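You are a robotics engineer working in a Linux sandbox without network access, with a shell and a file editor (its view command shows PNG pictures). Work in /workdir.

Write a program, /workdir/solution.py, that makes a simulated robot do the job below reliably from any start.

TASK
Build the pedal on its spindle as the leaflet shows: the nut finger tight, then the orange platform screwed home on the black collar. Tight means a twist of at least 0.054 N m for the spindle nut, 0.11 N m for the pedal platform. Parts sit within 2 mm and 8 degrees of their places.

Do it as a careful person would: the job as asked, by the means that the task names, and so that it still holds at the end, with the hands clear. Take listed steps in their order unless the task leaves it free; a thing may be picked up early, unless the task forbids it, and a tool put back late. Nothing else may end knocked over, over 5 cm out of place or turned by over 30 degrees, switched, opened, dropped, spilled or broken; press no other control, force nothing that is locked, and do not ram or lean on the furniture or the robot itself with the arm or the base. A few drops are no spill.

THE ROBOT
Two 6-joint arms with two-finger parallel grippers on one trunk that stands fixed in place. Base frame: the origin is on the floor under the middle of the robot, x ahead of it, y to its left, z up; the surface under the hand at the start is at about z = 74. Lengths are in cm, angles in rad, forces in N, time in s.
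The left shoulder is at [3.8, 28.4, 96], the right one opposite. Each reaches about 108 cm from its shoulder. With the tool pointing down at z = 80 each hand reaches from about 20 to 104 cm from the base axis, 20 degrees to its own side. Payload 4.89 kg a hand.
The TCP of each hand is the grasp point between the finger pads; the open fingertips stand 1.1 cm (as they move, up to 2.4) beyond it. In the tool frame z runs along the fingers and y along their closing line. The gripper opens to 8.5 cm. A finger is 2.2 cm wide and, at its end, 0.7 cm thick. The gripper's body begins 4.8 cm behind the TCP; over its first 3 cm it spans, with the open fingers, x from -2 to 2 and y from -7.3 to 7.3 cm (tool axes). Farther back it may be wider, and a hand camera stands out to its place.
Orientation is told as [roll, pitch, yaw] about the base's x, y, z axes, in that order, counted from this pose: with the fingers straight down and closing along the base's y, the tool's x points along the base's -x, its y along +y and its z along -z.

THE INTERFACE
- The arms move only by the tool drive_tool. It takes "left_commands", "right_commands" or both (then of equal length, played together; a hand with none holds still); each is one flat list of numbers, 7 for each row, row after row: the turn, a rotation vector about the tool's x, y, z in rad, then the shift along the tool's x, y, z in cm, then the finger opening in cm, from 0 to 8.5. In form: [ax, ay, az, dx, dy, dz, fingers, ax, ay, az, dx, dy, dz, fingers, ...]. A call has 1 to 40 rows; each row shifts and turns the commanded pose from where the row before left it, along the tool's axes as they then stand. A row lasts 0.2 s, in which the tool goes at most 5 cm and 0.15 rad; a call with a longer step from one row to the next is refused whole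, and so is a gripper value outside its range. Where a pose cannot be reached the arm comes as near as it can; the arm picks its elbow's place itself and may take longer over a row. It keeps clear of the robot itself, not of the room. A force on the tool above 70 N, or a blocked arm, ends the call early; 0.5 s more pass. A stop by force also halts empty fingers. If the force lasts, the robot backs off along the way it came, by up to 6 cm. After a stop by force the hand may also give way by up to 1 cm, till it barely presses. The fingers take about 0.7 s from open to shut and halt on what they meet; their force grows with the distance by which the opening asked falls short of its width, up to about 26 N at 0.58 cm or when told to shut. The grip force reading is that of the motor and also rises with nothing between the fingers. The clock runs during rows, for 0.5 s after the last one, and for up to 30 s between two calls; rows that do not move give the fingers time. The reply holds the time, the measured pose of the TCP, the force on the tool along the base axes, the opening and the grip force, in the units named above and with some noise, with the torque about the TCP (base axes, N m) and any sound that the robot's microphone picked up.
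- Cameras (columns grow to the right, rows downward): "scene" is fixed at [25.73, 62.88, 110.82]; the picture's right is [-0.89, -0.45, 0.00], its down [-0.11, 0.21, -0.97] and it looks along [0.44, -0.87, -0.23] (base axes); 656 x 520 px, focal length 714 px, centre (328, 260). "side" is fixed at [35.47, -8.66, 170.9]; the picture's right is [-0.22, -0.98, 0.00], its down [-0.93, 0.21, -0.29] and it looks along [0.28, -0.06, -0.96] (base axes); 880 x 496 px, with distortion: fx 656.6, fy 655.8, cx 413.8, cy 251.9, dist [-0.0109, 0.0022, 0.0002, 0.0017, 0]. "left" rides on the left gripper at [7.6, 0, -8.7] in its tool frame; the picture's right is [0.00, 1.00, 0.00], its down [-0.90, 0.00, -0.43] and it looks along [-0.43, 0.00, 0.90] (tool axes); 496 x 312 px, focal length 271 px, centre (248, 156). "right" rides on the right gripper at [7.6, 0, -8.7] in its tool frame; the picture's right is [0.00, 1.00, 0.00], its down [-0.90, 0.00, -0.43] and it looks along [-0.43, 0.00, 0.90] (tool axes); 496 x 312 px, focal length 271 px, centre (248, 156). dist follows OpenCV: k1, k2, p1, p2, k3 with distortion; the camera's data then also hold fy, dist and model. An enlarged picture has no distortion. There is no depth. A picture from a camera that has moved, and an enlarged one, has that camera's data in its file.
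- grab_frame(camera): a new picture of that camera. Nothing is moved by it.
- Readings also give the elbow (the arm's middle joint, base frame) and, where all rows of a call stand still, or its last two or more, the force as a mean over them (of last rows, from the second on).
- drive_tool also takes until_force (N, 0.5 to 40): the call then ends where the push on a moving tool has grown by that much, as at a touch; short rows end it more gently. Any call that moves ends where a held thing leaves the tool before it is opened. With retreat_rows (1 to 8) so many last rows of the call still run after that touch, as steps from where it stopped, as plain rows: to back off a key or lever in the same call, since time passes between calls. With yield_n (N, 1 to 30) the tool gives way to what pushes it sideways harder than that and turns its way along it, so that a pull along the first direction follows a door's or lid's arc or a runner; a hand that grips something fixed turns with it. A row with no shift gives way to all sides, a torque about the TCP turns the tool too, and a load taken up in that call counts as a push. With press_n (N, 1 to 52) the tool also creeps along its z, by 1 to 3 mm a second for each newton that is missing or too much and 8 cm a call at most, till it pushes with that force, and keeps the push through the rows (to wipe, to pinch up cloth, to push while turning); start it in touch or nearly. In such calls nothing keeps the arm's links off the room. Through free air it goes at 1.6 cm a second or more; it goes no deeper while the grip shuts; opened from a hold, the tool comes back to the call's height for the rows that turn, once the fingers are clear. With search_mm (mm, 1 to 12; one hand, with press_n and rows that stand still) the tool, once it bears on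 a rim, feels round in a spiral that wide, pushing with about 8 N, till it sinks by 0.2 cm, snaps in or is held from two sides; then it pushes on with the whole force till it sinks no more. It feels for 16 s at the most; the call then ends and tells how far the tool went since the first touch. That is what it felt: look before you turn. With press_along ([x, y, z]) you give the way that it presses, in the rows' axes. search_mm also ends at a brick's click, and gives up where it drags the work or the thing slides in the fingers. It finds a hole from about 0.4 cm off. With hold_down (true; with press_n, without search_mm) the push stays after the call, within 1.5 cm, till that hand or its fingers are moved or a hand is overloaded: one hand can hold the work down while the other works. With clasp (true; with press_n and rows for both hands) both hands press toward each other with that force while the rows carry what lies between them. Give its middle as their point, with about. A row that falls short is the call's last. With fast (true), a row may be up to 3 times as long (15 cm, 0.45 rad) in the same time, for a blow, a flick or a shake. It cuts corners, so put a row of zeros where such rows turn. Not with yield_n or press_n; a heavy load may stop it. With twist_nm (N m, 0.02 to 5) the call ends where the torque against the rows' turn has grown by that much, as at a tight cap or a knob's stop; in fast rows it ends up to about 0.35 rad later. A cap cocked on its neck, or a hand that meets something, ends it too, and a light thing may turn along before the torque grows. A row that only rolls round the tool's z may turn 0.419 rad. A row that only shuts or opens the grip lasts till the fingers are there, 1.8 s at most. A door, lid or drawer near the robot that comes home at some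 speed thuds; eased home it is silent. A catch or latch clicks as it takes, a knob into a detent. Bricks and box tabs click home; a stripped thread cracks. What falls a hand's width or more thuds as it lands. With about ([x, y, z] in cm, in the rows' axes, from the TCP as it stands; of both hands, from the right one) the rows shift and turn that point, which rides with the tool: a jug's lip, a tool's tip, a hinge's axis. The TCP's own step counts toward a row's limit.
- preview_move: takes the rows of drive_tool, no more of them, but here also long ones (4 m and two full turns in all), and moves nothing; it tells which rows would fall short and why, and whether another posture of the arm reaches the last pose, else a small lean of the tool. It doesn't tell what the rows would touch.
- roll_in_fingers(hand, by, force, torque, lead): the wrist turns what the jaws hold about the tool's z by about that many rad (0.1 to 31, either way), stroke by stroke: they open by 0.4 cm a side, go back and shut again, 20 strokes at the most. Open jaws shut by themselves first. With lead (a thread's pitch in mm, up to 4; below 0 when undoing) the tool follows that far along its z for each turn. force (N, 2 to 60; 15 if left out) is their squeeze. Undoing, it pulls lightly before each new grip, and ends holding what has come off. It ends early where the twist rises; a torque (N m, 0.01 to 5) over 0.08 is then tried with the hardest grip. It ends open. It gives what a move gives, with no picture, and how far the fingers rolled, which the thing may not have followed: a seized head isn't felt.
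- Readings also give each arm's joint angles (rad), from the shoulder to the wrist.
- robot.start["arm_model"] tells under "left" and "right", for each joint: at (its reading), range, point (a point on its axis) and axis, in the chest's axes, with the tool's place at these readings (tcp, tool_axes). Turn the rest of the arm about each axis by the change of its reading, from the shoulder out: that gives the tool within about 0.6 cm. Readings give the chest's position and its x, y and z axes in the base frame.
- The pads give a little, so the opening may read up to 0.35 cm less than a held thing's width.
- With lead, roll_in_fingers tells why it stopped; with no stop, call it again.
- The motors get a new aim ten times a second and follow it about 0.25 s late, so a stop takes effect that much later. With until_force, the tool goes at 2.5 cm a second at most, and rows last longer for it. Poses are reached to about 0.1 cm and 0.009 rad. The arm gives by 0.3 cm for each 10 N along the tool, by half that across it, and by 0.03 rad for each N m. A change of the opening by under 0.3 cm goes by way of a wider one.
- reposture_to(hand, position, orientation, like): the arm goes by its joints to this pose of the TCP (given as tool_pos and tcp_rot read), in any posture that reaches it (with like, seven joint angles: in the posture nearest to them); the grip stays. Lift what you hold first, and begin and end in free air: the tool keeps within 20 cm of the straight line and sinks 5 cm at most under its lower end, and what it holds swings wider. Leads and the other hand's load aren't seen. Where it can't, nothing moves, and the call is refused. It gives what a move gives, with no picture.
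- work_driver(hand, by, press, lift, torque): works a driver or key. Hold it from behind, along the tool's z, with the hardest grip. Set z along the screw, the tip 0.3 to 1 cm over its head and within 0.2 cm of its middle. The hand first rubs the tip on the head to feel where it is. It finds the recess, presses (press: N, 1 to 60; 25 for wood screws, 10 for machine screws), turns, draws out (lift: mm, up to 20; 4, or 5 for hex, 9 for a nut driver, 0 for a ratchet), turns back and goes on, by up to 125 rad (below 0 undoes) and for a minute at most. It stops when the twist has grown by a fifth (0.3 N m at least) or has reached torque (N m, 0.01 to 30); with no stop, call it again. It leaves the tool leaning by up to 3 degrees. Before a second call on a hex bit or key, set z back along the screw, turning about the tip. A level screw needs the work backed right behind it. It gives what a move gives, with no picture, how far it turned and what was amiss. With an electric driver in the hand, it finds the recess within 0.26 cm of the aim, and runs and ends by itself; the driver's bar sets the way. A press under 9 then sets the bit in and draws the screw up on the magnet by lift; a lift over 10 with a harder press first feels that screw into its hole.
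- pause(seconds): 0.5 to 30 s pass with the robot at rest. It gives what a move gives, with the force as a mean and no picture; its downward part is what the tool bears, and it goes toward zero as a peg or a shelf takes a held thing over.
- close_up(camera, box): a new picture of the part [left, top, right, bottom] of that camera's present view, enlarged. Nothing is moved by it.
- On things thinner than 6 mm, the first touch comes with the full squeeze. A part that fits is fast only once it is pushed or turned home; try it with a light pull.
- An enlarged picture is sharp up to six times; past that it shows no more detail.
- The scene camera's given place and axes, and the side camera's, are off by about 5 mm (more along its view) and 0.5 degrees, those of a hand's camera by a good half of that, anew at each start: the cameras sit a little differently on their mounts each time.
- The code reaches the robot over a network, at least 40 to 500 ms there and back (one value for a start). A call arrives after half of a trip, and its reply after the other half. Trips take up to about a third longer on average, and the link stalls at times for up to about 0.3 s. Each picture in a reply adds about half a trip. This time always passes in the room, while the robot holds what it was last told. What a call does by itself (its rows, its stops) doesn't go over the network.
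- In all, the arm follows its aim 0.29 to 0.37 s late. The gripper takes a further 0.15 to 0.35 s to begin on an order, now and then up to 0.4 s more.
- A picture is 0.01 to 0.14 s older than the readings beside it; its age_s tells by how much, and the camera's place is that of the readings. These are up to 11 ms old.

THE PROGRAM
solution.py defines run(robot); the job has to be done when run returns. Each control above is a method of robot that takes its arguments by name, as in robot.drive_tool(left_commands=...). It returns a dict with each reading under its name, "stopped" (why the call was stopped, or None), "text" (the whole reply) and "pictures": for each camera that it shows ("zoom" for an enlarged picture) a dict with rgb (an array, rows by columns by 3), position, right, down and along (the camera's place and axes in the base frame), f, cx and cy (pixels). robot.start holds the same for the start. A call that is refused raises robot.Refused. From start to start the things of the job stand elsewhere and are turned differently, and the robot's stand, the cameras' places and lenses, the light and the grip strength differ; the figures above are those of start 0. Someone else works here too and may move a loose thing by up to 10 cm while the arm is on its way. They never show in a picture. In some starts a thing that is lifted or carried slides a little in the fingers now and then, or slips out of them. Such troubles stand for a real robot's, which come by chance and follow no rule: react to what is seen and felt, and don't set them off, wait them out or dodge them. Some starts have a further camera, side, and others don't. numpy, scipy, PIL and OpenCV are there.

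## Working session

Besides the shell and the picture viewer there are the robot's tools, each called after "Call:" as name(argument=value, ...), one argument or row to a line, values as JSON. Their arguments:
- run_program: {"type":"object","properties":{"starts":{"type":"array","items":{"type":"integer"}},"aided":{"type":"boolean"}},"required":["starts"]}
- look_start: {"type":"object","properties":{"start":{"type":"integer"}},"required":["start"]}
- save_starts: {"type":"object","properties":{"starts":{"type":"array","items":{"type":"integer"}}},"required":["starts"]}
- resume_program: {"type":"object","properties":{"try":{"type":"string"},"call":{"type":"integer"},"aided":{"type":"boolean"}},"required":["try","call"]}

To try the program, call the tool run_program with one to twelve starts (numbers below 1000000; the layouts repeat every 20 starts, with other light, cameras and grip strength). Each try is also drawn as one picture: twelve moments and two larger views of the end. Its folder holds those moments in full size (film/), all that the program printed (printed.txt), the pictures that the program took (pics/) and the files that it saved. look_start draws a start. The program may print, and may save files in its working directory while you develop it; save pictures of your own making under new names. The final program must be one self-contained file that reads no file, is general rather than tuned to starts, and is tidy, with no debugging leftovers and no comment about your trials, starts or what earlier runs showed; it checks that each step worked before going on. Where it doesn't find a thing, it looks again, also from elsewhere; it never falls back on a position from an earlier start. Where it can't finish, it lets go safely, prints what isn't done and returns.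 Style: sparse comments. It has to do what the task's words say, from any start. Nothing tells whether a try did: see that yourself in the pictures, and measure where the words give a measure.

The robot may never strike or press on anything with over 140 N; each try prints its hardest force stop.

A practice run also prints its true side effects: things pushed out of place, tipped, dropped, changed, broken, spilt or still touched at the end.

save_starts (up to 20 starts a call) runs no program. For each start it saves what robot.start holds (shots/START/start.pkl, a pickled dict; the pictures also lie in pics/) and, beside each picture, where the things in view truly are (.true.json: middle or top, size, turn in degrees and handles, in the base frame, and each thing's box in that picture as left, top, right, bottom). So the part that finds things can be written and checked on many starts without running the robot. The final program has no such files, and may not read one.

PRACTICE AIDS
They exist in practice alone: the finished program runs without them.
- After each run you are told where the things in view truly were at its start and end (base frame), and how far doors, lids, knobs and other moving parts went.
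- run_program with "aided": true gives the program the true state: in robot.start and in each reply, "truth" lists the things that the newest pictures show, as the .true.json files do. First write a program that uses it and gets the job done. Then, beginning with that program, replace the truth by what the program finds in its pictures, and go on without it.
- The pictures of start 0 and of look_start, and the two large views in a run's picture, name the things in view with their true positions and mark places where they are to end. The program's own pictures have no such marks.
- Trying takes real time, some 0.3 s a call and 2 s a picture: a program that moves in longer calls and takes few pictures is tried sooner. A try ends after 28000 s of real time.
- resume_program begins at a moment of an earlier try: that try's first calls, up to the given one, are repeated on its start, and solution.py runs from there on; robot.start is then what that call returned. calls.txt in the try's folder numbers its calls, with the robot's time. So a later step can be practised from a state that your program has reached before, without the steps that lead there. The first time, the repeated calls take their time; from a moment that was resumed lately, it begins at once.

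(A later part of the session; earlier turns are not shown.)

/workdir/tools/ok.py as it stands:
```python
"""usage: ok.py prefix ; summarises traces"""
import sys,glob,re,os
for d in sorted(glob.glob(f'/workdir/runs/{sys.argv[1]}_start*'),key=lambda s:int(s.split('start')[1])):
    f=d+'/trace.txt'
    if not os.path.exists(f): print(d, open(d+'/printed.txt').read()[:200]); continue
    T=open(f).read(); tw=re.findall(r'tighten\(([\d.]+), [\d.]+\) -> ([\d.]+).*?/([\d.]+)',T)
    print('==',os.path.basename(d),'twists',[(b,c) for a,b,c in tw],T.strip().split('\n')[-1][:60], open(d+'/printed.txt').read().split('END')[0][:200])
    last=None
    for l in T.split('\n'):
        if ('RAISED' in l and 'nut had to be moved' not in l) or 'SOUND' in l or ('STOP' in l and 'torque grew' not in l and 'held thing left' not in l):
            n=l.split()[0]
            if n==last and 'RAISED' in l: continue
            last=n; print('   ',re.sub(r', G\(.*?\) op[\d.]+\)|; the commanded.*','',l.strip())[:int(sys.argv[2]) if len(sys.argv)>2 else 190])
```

Call:
run_program(
  starts=[20,22,24,27,28,32],
  aided=true,
)

```text
start 20: the program ran to its end; ended at 701 s after 421 calls; force stops 0; side effects: none; picture: runs/038_start20/film.png
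truly, at the start (base frame, cm): spindle seal middle [63.2, 6.5, 76.2], turned -90.0 degrees; lock collar middle [72.9, 1.5, 76.9], turned -95.0 degrees; pedal bearing middle [66.9, 1.0, 75.0], turned -82.0 degrees; pedal bearing middle [73.0, 5.1, 75.0], turned -80.0 degrees; bearing sleeve middle [68.2, 4.0, 77.1], turned -90.0 degrees; spindle nut middle [64.7, -29.1, 75.1], turned -90.0 degrees; pedal platform middle [72.7, -29.0, 81.0], turned -90.0 degrees; yellow plug middle [57.7, -48.6, 74.6], turned 0.0 degrees; red plug middle [64.1, -48.6, 74.6], turned 0.0 degrees; white plug middle [60.9, -55.0, 74.6], turned 0.0 degrees; leaflet middle [90.6, -10.6, 87.3], turned -84.0 degrees; blue plug middle [67.3, -55.0, 74.6], turned 0.0 degrees
truly, at the end (base frame, cm): spindle seal middle [69.2, -12.0, 80.6], turned -8.0 degrees; lock collar middle [79.7, -9.2, 75.1], turned 45.0 degrees; pedal bearing middle [66.9, 1.0, 75.0], turned -82.0 degrees; pedal bearing middle [73.0, 5.1, 75.0], turned -80.0 degrees; bearing sleeve middle [68.2, 4.0, 77.1], turned -90.0 degrees; spindle nut middle [64.7, -29.1, 75.1], turned -90.0 degrees; pedal platform middle [72.7, -29.0, 81.0], turned -90.0 degrees; yellow plug middle [57.7, -48.6, 74.6], turned 0.0 degrees; red plug middle [64.1, -48.6, 74.6], turned 0.0 degrees; white plug middle [60.9, -55.0, 74.6], turned 0.0 degrees; blue plug middle [67.3, -55.0, 74.6], turned 0.0 degrees
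Not done: collar, bearing, sleeve, bearing, nut, platform (no collar is to be found where the fingers can take it).
END clock 701.0 calls 421 pics 127

start 22: the program ran to its end; ended at 1665 s after 988 calls; force stops 0; side effects: none; picture: runs/038_start22/film.png
truly, at the start (base frame, cm): spindle seal middle [58.2, 6.5, 76.2], turned -90.0 degrees; lock collar middle [68.0, 1.5, 76.9], turned -90.0 degrees; pedal bearing middle [59.4, 2.3, 75.0], turned -90.0 degrees; pedal bearing middle [68.0, 6.5, 76.2], turned -87.0 degrees; bearing sleeve middle [63.2, 4.0, 77.1], turned -90.0 degrees; spindle nut middle [60.6, -25.6, 75.1], turned -66.0 degrees; pedal platform middle [67.7, -29.0, 81.0], turned -90.0 degrees; red plug middle [59.1, -48.6, 74.6], turned 0.0 degrees; yellow plug middle [52.7, -48.6, 74.6], turned 0.0 degrees; white plug middle [55.9, -55.0, 74.6], turned 0.0 degrees; blue plug middle [62.3, -55.0, 74.6], turned 0.0 degrees; leaflet middle [88.5, -19.6, 87.3], turned -90.0 degrees
truly, at the end (base frame, cm): spindle seal middle [64.2, -12.0, 80.6], turned -44.0 degrees; lock collar middle [64.2, -12.0, 81.7], turned -98.0 degrees; pedal bearing middle [64.2, -12.0, 85.6], turned 79.0 degrees; pedal bearing middle [64.2, -12.0, 82.9], turned -87.0 degrees; bearing sleeve middle [64.2, -12.0, 84.2], turned -56.0 degrees; spindle nut middle [64.2, -12.0, 86.2], turned 84.0 degrees; pedal platform middle [64.2, -12.0, 86.8], turned -91.0 degrees; yellow plug middle [52.7, -48.6, 74.6], turned 0.0 degrees; red plug middle [59.1, -48.6, 74.6], turned 0.0 degrees; white plug middle [55.9, -55.0, 74.6], turned 0.0 degrees; blue plug middle [62.3, -55.0, 74.6], turned 0.0 degrees
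END clock 1665.2 calls 988 pics 173

start 24: the program ran to its end; ended at 2235 s after 1222 calls; force stops 0; side effects: pd body on the floor; picture: runs/038_start24/film.png
truly, at the start (base frame, cm): spindle seal middle [58.2, 16.5, 76.2], turned -90.0 degrees; lock collar middle [68.0, 11.5, 76.9], turned -90.0 degrees; pedal bearing middle [59.5, 11.6, 75.0], turned -80.0 degrees; pedal bearing middle [68.0, 16.5, 76.2], turned -90.0 degrees; bearing sleeve middle [63.2, 14.0, 77.1], turned -90.0 degrees; spindle nut middle [62.7, -16.8, 75.1], turned -98.0 degrees; pedal platform middle [67.7, -19.0, 81.0], turned -90.0 degrees; yellow plug middle [52.7, -38.6, 74.6], turned 0.0 degrees; red plug middle [59.1, -38.6, 74.6], turned 0.0 degrees; leaflet middle [84.6, 3.3, 87.3], turned -88.0 degrees; white plug middle [55.9, -45.0, 74.6], turned 0.0 degrees; blue plug middle [62.3, -45.0, 74.6], turned 0.0 degrees
truly, at the end (base frame, cm): spindle seal middle [64.2, -2.0, 80.6], turned -171.0 degrees; lock collar middle [64.2, -2.0, 81.7], turned -90.0 degrees; pedal bearing middle [64.2, -2.0, 85.6], turned -67.0 degrees; pedal bearing middle [64.2, -2.0, 82.9], turned -98.0 degrees; bearing sleeve middle [64.2, -2.0, 84.3], turned 105.0 degrees; spindle nut middle [64.2, -2.0, 86.2], turned 85.0 degrees; pedal platform middle [-21.2, -50.2, 1.0], turned 170.0 degrees; yellow plug middle [52.7, -38.6, 74.6], turned 0.0 degrees; red plug middle [59.1, -38.6, 74.6], turned 0.0 degrees; white plug middle [55.9, -45.0, 74.6], turned 0.0 degrees; blue plug middle [62.3, -45.0, 74.6], turned 0.0 degrees
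Not done: platform (no platform is to be found where the fingers can take it).
END clock 2234.5 calls 1222 pics 293

start 27: the program ran to its end; ended at 2098 s after 1094 calls; force stops 0; side effects: none; picture: runs/038_start27/film.png
truly, at the start (base frame, cm): spindle seal middle [58.2, 11.5, 76.2], turned -90.0 degrees; lock collar middle [68.0, 6.5, 76.9], turned -90.0 degrees; pedal bearing middle [58.2, 6.5, 76.2], turned -90.0 degrees; pedal bearing middle [68.1, 10.4, 75.0], turned -88.0 degrees; bearing sleeve middle [63.2, 9.0, 77.1], turned -90.0 degrees; spindle nut middle [61.9, -24.8, 75.1], turned -82.0 degrees; pedal platform middle [67.7, -24.0, 81.0], turned -90.0 degrees; yellow plug middle [52.7, -43.6, 74.6], turned 0.0 degrees; red plug middle [59.1, -43.6, 74.6], turned 0.0 degrees; white plug middle [55.9, -50.0, 74.6], turned 0.0 degrees
truly, at the end (base frame, cm): 
END clock 2098.0 calls 1094 pics 200

start 28: the program ran to its end; ended at 1747 s after 975 calls; force stops 0; side effects: none; picture: runs/038_start28/film.png
truly, at the start (base frame, cm): spindle seal middle [58.2, 21.5, 76.2], turned -90.0 degrees; lock collar middle [68.0, 16.5, 76.9], turned -90.0 degrees; pedal bearing middle [58.8, 17.6, 75.0], turned -93.0 degrees; pedal bearing middle [66.2, 21.1, 75.0], turned -77.0 degrees; bearing sleeve middle [63.2, 19.0, 77.1], turned -90.0 degrees; spindle nut middle [60.2, -12.4, 75.1], turned -102.0 degrees; pedal platform middle [67.7, -14.0, 81.0], turned -90.0 degrees; leaflet middle [82.1, 1.8, 87.3], turned -88.0 degrees; yellow plug middle [52.7, -33.6, 74.6], turned 0.0 degrees; red plug middle [59.1, -33.6, 74.6], turned 0.0 degrees
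truly, at the end (base frame, cm): spindle seal middle [64.2, 3.0, 80.6], turned -123.0 degrees; lock collar middle [64.2, 3.0, 81.7], turned -147.0 degrees; pedal bearing middle [64.2, 3.0, 82.9], turned 78.0 degrees; pedal bearing middle [65.4, 18.1, 75.0], turned -57.0 degrees; bearing sleeve middle [59.5, 12.5, 74.5], turned -60.0 degrees; spindle nut middle [60.2, -12.4, 75.1], turned -102.0 degrees; pedal platform middle [67.7, -14.0, 81.0], turned -90.0 degrees; yellow plug middle [52.7, -33.6, 74.6], turned 0.0 degrees; red plug middle [59.1, -33.6, 74.6], turned 0.0 degrees; white plug middle [55.9, -40.0, 74.6], turned 0.0 degrees; blue plug middle [62.3, -40.0, 74.6], turned 0.0 degrees
Not done: sleeve, bearing, nut, platform (the sleeve had to be pushed into the open).
END clock 1746.6 calls 975 pics 239

start 32: the program ran to its end; ended at 1935 s after 1065 calls; force stops 0; side effects: none; picture: runs/038_start32/film.png
truly, at the start (base frame, cm): spindle seal middle [68.2, 21.5, 76.2], turned -90.0 degrees; lock collar middle [78.0, 16.5, 76.9], turned -90.0 degrees; pedal bearing middle [72.1, 21.8, 75.0], turned -86.0 degrees; pedal bearing middle [76.3, 21.5, 75.0], turned -84.0 degrees; bearing sleeve middle [73.2, 19.0, 77.1], turned -90.0 degrees; spindle nut middle [72.7, -12.9, 75.1], turned -81.0 degrees; pedal platform middle [77.7, -14.0, 81.0], turned -90.0 degrees; yellow plug middle [62.7, -33.6, 74.6], turned 0.0 degrees; red plug middle [69.1, -33.6, 74.6], turned 0.0 degrees; white plug middle [65.9, -40.0, 74.6], turned 0.0 degrees; blue plug middle [72.3, -40.0, 74.6], turned 0.0 degrees
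truly, at the end (base frame, cm): spindle seal middle [74.2, 3.0, 80.6], turned 177.0 degrees; lock collar middle [74.2, 3.0, 81.7], turned 69.0 degrees; pedal bearing middle [74.2, 3.0, 85.6], turned -121.0 degrees; pedal bearing middle [74.2, 3.0, 82.9], turned -121.0 degrees; bearing sleeve middle [74.2, 3.0, 84.2], turned -12.0 degrees; pedal platform middle [74.2, 3.0, 86.8], turned 90.0 degrees; yellow plug middle [62.7, -33.6, 74.6], turned 0.0 degrees; red plug middle [69.1, -33.6, 74.6], turned 0.0 degrees; white plug middle [65.9, -40.0, 74.6], turned 0.0 degrees; blue plug middle [72.3, -40.0, 74.6], turned 0.0 degrees
END clock 1934.8 calls 1065 pics 199
```

```bash
cd /workdir; python tools/ok.py 038 170; grep DROP runs/038_start*/trace.txt
```

```text
== 038_start20 twists [] END clock 701.0 calls 421 pics 127 Not done: collar, bearing, sleeve, bearing, nut, platform (no collar is to be found where the fingers can take it).

    n81  l.bring_over_spindle() RAISED Mishap injected: the held thing left the tool
    n154  l.bring_over_spindle() RAISED Mishap injected: the held thing left the tool
    n288  l.fetch(collar, [collar, bearing, sleeve, nut]) RAISED GiveUp no collar is to be found where the fingers can take it
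    n415  r.fetch(collar, [collar, bearing, sleeve, nut]) RAISED GiveUp no collar is to be found where the fingers can take it
== 038_start22 twists [('0.105', '36.0'), ('0.171', '29.8')] END clock 1665.2 calls 988 pics 173 
    n85  l.bring_over_spindle() RAISED Mishap injected: the held thing left the tool
    n158  l.bring_over_spindle() RAISED Mishap injected: the held thing left the tool
    n231  l.bring_over_spindle() RAISED Mishap injected: the held thing left the tool
    n265  l.bring_over_spindle() RAISED Mishap injected: the held thing left the tool
    n338  l.bring_over_spindle() RAISED Mishap injected: the held thing left the tool
    n401  l.fetch(sleeve, [sleeve, bearing, nut]) RAISED Mishap the sleeve had to be moved first
    n438  l.fetch(sleeve, [sleeve, bearing, nut]) RAISED Mishap the sleeve had to be moved first
    n522  l.fetch(bearing, [bearing, nut]) RAISED Mishap the bearing had to be moved first
    n632   r.bring_over_spindle() RAISED Mishap injected: the held thing left the tool
== 038_start24 twists [('0.113', '42.6')] END clock 2234.5 calls 1222 pics 293 Not done: platform (no platform is to be found where the fingers can take it).

    n79   l.pick(<seal [58.2, 16.51, 76.28] tilt0 yaw0 m0.60 e6.7>, G([58.2, 16.51, 78.03] yp(-0.00,0.00) w1.78 op2.78)) RAISED Mishap injected: the held thing left the tool
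    n152  l.bring_over_spindle() RAISED Mishap injected: the held thing left the tool
    n190  l.bring_over_spindle() RAISED Mishap injected: the held thing left the tool
    n224  l.bring_over_spindle() RAISED Mishap injected: the held thing left the tool
    n262  l.fetch(bearing, [bearing, sleeve, nut]) RAISED Mishap the bearing had to be moved first
    n298  l.fetch(bearing, [bearing, sleeve, nut]) RAISED Mishap the bearing had to be moved first
    n331  l.bring_over_spindle() RAISED Mishap stopped in row 13 (left hand): the held thing left the tool
    n364   l.set_down() RAISED Mishap the bearing has slipped out
    n437  l.bring_over_spindle() RAISED Mishap injected: the held thing left the tool
    n486  l.fetch(sleeve, [sleeve, bearing, nut]) RAISED Mishap the sleeve had to be moved first
    n522  l.fetch(sleeve, [sleeve, bearing, nut]) RAISED Mishap the sleeve had to be moved first
    n555  l.bring_over_spindle() RAISED Mishap stopped in row 19 (left hand): the held thing left the tool
    n604  l.fetch(sleeve, [sleeve, bearing, nut]) RAISED Mishap the sleeve had to be moved first
    n677  l.fetch(bearing, [bearing, nut]) RAISED Mishap the bearing had to be moved first
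    n740    r.pick(<nut [62.73, -16.79, 75.23] tilt0 yaw20 m0.62 e3.2>, G([62.96, -16.83, 77.54] yp(-0.17,-0.30) w0.99 op1.99)) RAISED Mishap the nut has been moved
    n774   r.bring_over_spindle() RAISED Mishap injected: the held thing left the tool
    n997   r.bring_over_spindle() RAISED Mishap injected: the held thing left the tool
    n1107   r.fetch(platform, [platform]) RAISED GiveUp no platform is to be found where the fingers can take it
    n1216   l.fetch(platform, [platform]) RAISED GiveUp no platform is to be found where the fingers can take it
== 038_start27 twists [('0.104', '33.3'), ('0.168', '32.8')] END clock 2098.0 calls 1094 pics 200 
    n81  l.bring_over_spindle() RAISED Mishap injected: the held thing left the tool
    n154  l.bring_over_spindle() RAISED Mishap injected: the held thing left the tool
    n190  l.fetch(collar, [collar, bearing, sleeve, nut]) RAISED Mishap the collar had to be moved first
    n226  l.fetch(collar, [collar, bearing, sleeve, nut]) RAISED Mishap the collar had to be moved first
    n299  l.bring_over_spindle() RAISED Mishap injected: the held thing left the tool
    n339  l.fetch(bearing, [bearing, sleeve, nut]) RAISED Mishap the bearing had to be moved first
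    n373  l.bring_over_spindle() RAISED Mishap injected: the held thing left the tool
    n413  l.fetch(bearing, [bearing, sleeve, nut]) RAISED Mishap the bearing had to be moved first
    n486  l.bring_over_spindle() RAISED Mishap injected: the held thing left the tool
    n520  l.fetch(sleeve, [sleeve, bearing, nut]) RAISED Mishap the sleeve had to be moved first
    n556  l.fetch(sleeve, [sleeve, bearing, nut]) RAISED Mishap the sleeve had to be moved first
    n628  l.bring_over_spindle() RAISED Mishap stopped in row 21 (left hand): the held thing left the tool
    n668  l.fetch(bearing, [bearing, nut]) RAISED Mishap the bearing had to be moved first
    n778   r.bring_over_spindle() RAISED Mishap injected: the held thing left the tool
== 038_start28 twists [] END clock 1746.6 calls 975 pics 239 Not done: sleeve, bearing, nut, platform (the sleeve had to be pushed into the open).

    n85  l.bring_over_spindle() RAISED Mishap injected: the held thing left the tool
    n110  l.fetch(seal, [seal, collar, bearing, sleeve, nut]) RAISED Mishap the seal had to be pushed into the open
    n183  l.bring_over_spindle() RAISED Mishap injected: the held thing left the tool
    n257  l.bring_over_spindle() RAISED Mishap injected: the held thing left the tool
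    n295  l.bring_over_spindle() RAISED Mishap injected: the held thing left the tool
    n335  l.fetch(bearing, [bearing, sleeve, nut]) RAISED Mishap the bearing had to be moved first
    n408  l.bring_over_spindle() RAISED Mishap injected: the held thing left the tool
    n436  l.fetch(sleeve, [sleeve, bearing, nut]) RAISED Mishap the sleeve had to be pushed into the open
    n460  l.fetch(sleeve, [sleeve, bearing, nut]) RAISED Mishap the sleeve had to be pushed into the open
    n484  l.fetch(sleeve, [sleeve, bearing, nut]) RAISED Mishap the sleeve had to be pushed into the open
    n508  l.fetch(sleeve, [sleeve, bearing, nut]) RAISED Mishap the sleeve had to be pushed into the open
    n532  l.fetch(sleeve, [sleeve, bearing, nut]) RAISED Mishap the sleeve had to be pushed into the open
    n557  l.fetch(sleeve, [sleeve, bearing, nut]) RAISED Mishap the sleeve had to be pushed into the open
    n581  l.fetch(sleeve, [sleeve, bearing, nut]) RAISED Mishap the sleeve had to be pushed into the open
    n605  l.fetch(sleeve, [sleeve, bearing, nut]) RAISED Mishap the sleeve had to be pushed into the open
    n629  l.fetch(sleeve, [sleeve, bearing, nut]) RAISED Mishap the sleeve had to be pushed into the open
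    n653  l.fetch(sleeve, [sleeve, bearing, nut]) RAISED Mishap the sleeve had to be pushed into the open
    n677  l.fetch(sleeve, [sleeve, bearing, nut]) RAISED Mishap the sleeve had to be pushed into the open
    n679 l.put_on(sleeve, [sleeve, bearing, nut], [63.19, 19.02, 74.97]) RAISED GiveUp the sleeve had to be pushed into the open
    n703  r.fetch(sleeve, [sleeve, bearing, nut]) RAISED Mishap the sleeve had to be pushed into the open
    n727  r.fetch(sleeve, [sleeve, bearing, nut]) RAISED Mishap the sleeve had to be pushed into the open
    n751  r.fetch(sleeve, [sleeve, bearing, nut]) RAISED Mishap the sleeve had to be pushed into the open
    n775  r.fetch(sleeve, [sleeve, bearing, nut]) RAISED Mishap the sleeve had to be pushed into the open
    n799  r.fetch(sleeve, [sleeve, bearing, nut]) RAISED Mishap the sleeve had to be pushed into the open
    n823  r.fetch(sleeve, [sleeve, bearing, nut]) RAISED Mishap the sleeve had to be pushed into the open
    n847  r.fetch(sleeve, [sleeve, bearing, nut]) RAISED Mishap the sleeve had to be pushed into the open
    n871  r.fetch(sleeve, [sleeve, bearing, nut]) RAISED Mishap the sleeve had to be pushed into the open
    n895  r.fetch(sleeve, [sleeve, bearing, nut]) RAISED Mishap the sleeve had to be pushed into the open
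    n919  r.fetch(sleeve, [sleeve, bearing, nut]) RAISED Mishap the sleeve had to be pushed into the open
    n943  r.fetch(sleeve, [sleeve, bearing, nut]) RAISED Mishap the sleeve had to be pushed into the open
    n967  r.fetch(sleeve, [sleeve, bearing, nut]) RAISED Mishap the sleeve had to be pushed into the open
    n969 r.put_on(sleeve, [sleeve, bearing, nut], [64.19, 3.03, 74.97]) RAISED GiveUp the sleeve had to be pushed into the open
== 038_start32 twists [('0.102', '34.9'), ('0.169', '34.9')] END clock 1934.8 calls 1065 pics 199 
    n83  l.bring_over_spindle() RAISED Mishap injected: the held thing left the tool
    n120  l.bring_over_spindle() RAISED Mishap stopped in row 13 (left hand): the held thing left the tool
    n193  l.bring_over_spindle() RAISED Mishap injected: the held thing left the tool
    n266  l.bring_over_spindle() RAISED Mishap injected: the held thing left the tool
    n300  l.bring_over_spindle() RAISED Mishap injected: the held thing left the tool
    n333  l.bring_over_spindle() RAISED Mishap stopped in row 12 (left hand): the held thing left the tool
    n406  l.bring_over_spindle() RAISED Mishap injected: the held thing left the tool
    n447   l.pick(<sleeve [73.42, 19.93, 77.54] tilt15 yaw-1 m0.35 e1.2>, G([73.7, 20.17, 79.65] yp(0.70,-0.30) w1.01 op2.01)) RAISED Mishap the sleeve has been moved
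    n492  l.fetch(sleeve, [sleeve, bearing, nut]) RAISED Mishap the sleeve had to be moved first
    n567  l.fetch(bearing, [bearing, nut]) RAISED Mishap the bearing had to be moved first
    n600  l.bring_over_spindle() RAISED Mishap stopped in row 8 (left hand): the held thing left the tool
    n710   r.bring_over_spindle() RAISED Mishap injected: the held thing left the tool
    n867    r.pick(<platform [77.62, -13.98, 81.04] tilt0 yaw-0 m0.52 e25.4>, G([77.62, -13.98, 86.29] yp(1.57,-0.00) w1.80 op2.80)) RAISED Mishap injected: the held thing le
runs/038_start20/trace.txt:      DROP seal at [-1.3, 3.6, 17.1]
runs/038_start20/trace.txt:      DROP collar at [-0.0, 0.0, 15.9]
runs/038_start22/trace.txt:      DROP seal at [-5.0, 14.8, 17.2]
runs/038_start22/trace.txt:      DROP collar at [1.9, 6.7, 17.2]
runs/038_start22/trace.txt:      DROP bearing at [-4.3, 12.3, 17.3]
runs/038_start22/trace.txt:      DROP bearing at [-1.4, 3.2, 17.1]
runs/038_start22/trace.txt:      DROP sleeve at [-0.5, 8.1, 17.2]
runs/038_start22/trace.txt:      DROP nut at [-14.1, -13.5, 11.4]
runs/038_start24/trace.txt:      DROP seal at [-6.0, 18.4, 5.2]
runs/038_start24/trace.txt:      DROP collar at [-0.1, -0.0, 15.8]
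runs/038_start24/trace.txt:      DROP bearing at [-1.5, 5.1, 17.1]
runs/038_start24/trace.txt:      DROP bearing at [-0.1, 0.0, 15.8]
runs/038_start24/trace.txt:      DROP sleeve at [-0.1, 1.6, 17.1]
runs/038_start24/trace.txt:      DROP nut at [0.0, 0.0, 15.8]
runs/038_start24/trace.txt:      DROP platform at [2.6, -12.7, 24.3]
runs/038_start27/trace.txt:      DROP seal at [-6.0, 18.3, 13.4]
runs/038_start27/trace.txt:      DROP collar at [3.4, 13.4, 17.1]
runs/038_start27/trace.txt:      DROP bearing at [-0.1, -0.0, 15.8]
runs/038_start27/trace.txt:      DROP bearing at [0.3, 0.2, 15.7]
runs/038_start27/trace.txt:      DROP sleeve at [-0.5, 8.1, 17.0]
runs/038_start27/trace.txt:      DROP nut at [-9.2, -10.5, 17.0]
runs/038_start28/trace.txt:      DROP seal at [-6.2, 18.4, 15.3]
runs/038_start28/trace.txt:      DROP collar at [2.3, 8.6, 16.8]
runs/038_start28/trace.txt:      DROP bearing at [-0.1, -0.1, 15.8]
runs/038_start28/trace.txt:      DROP bearing at [-0.0, -0.1, 15.8]
runs/038_start28/trace.txt:      DROP sleeve at [0.1, 0.0, 17.2]
runs/038_start32/trace.txt:      DROP seal at [-0.0, -0.0, 17.1]
runs/038_start32/trace.txt:      DROP collar at [1.5, 4.9, 17.1]
runs/038_start32/trace.txt:      DROP bearing at [-1.8, 16.9, 17.2]
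runs/038_start32/trace.txt:      DROP bearing at [-0.2, 9.9, 17.1]
runs/038_start32/trace.txt:      DROP sleeve at [-0.9, 14.4, 17.1]
runs/038_start32/trace.txt:      DROP nut at [-9.2, -10.6, 17.2]
runs/038_start32/trace.txt:      DROP platform at [3.5, -17.1, 16.4]
```

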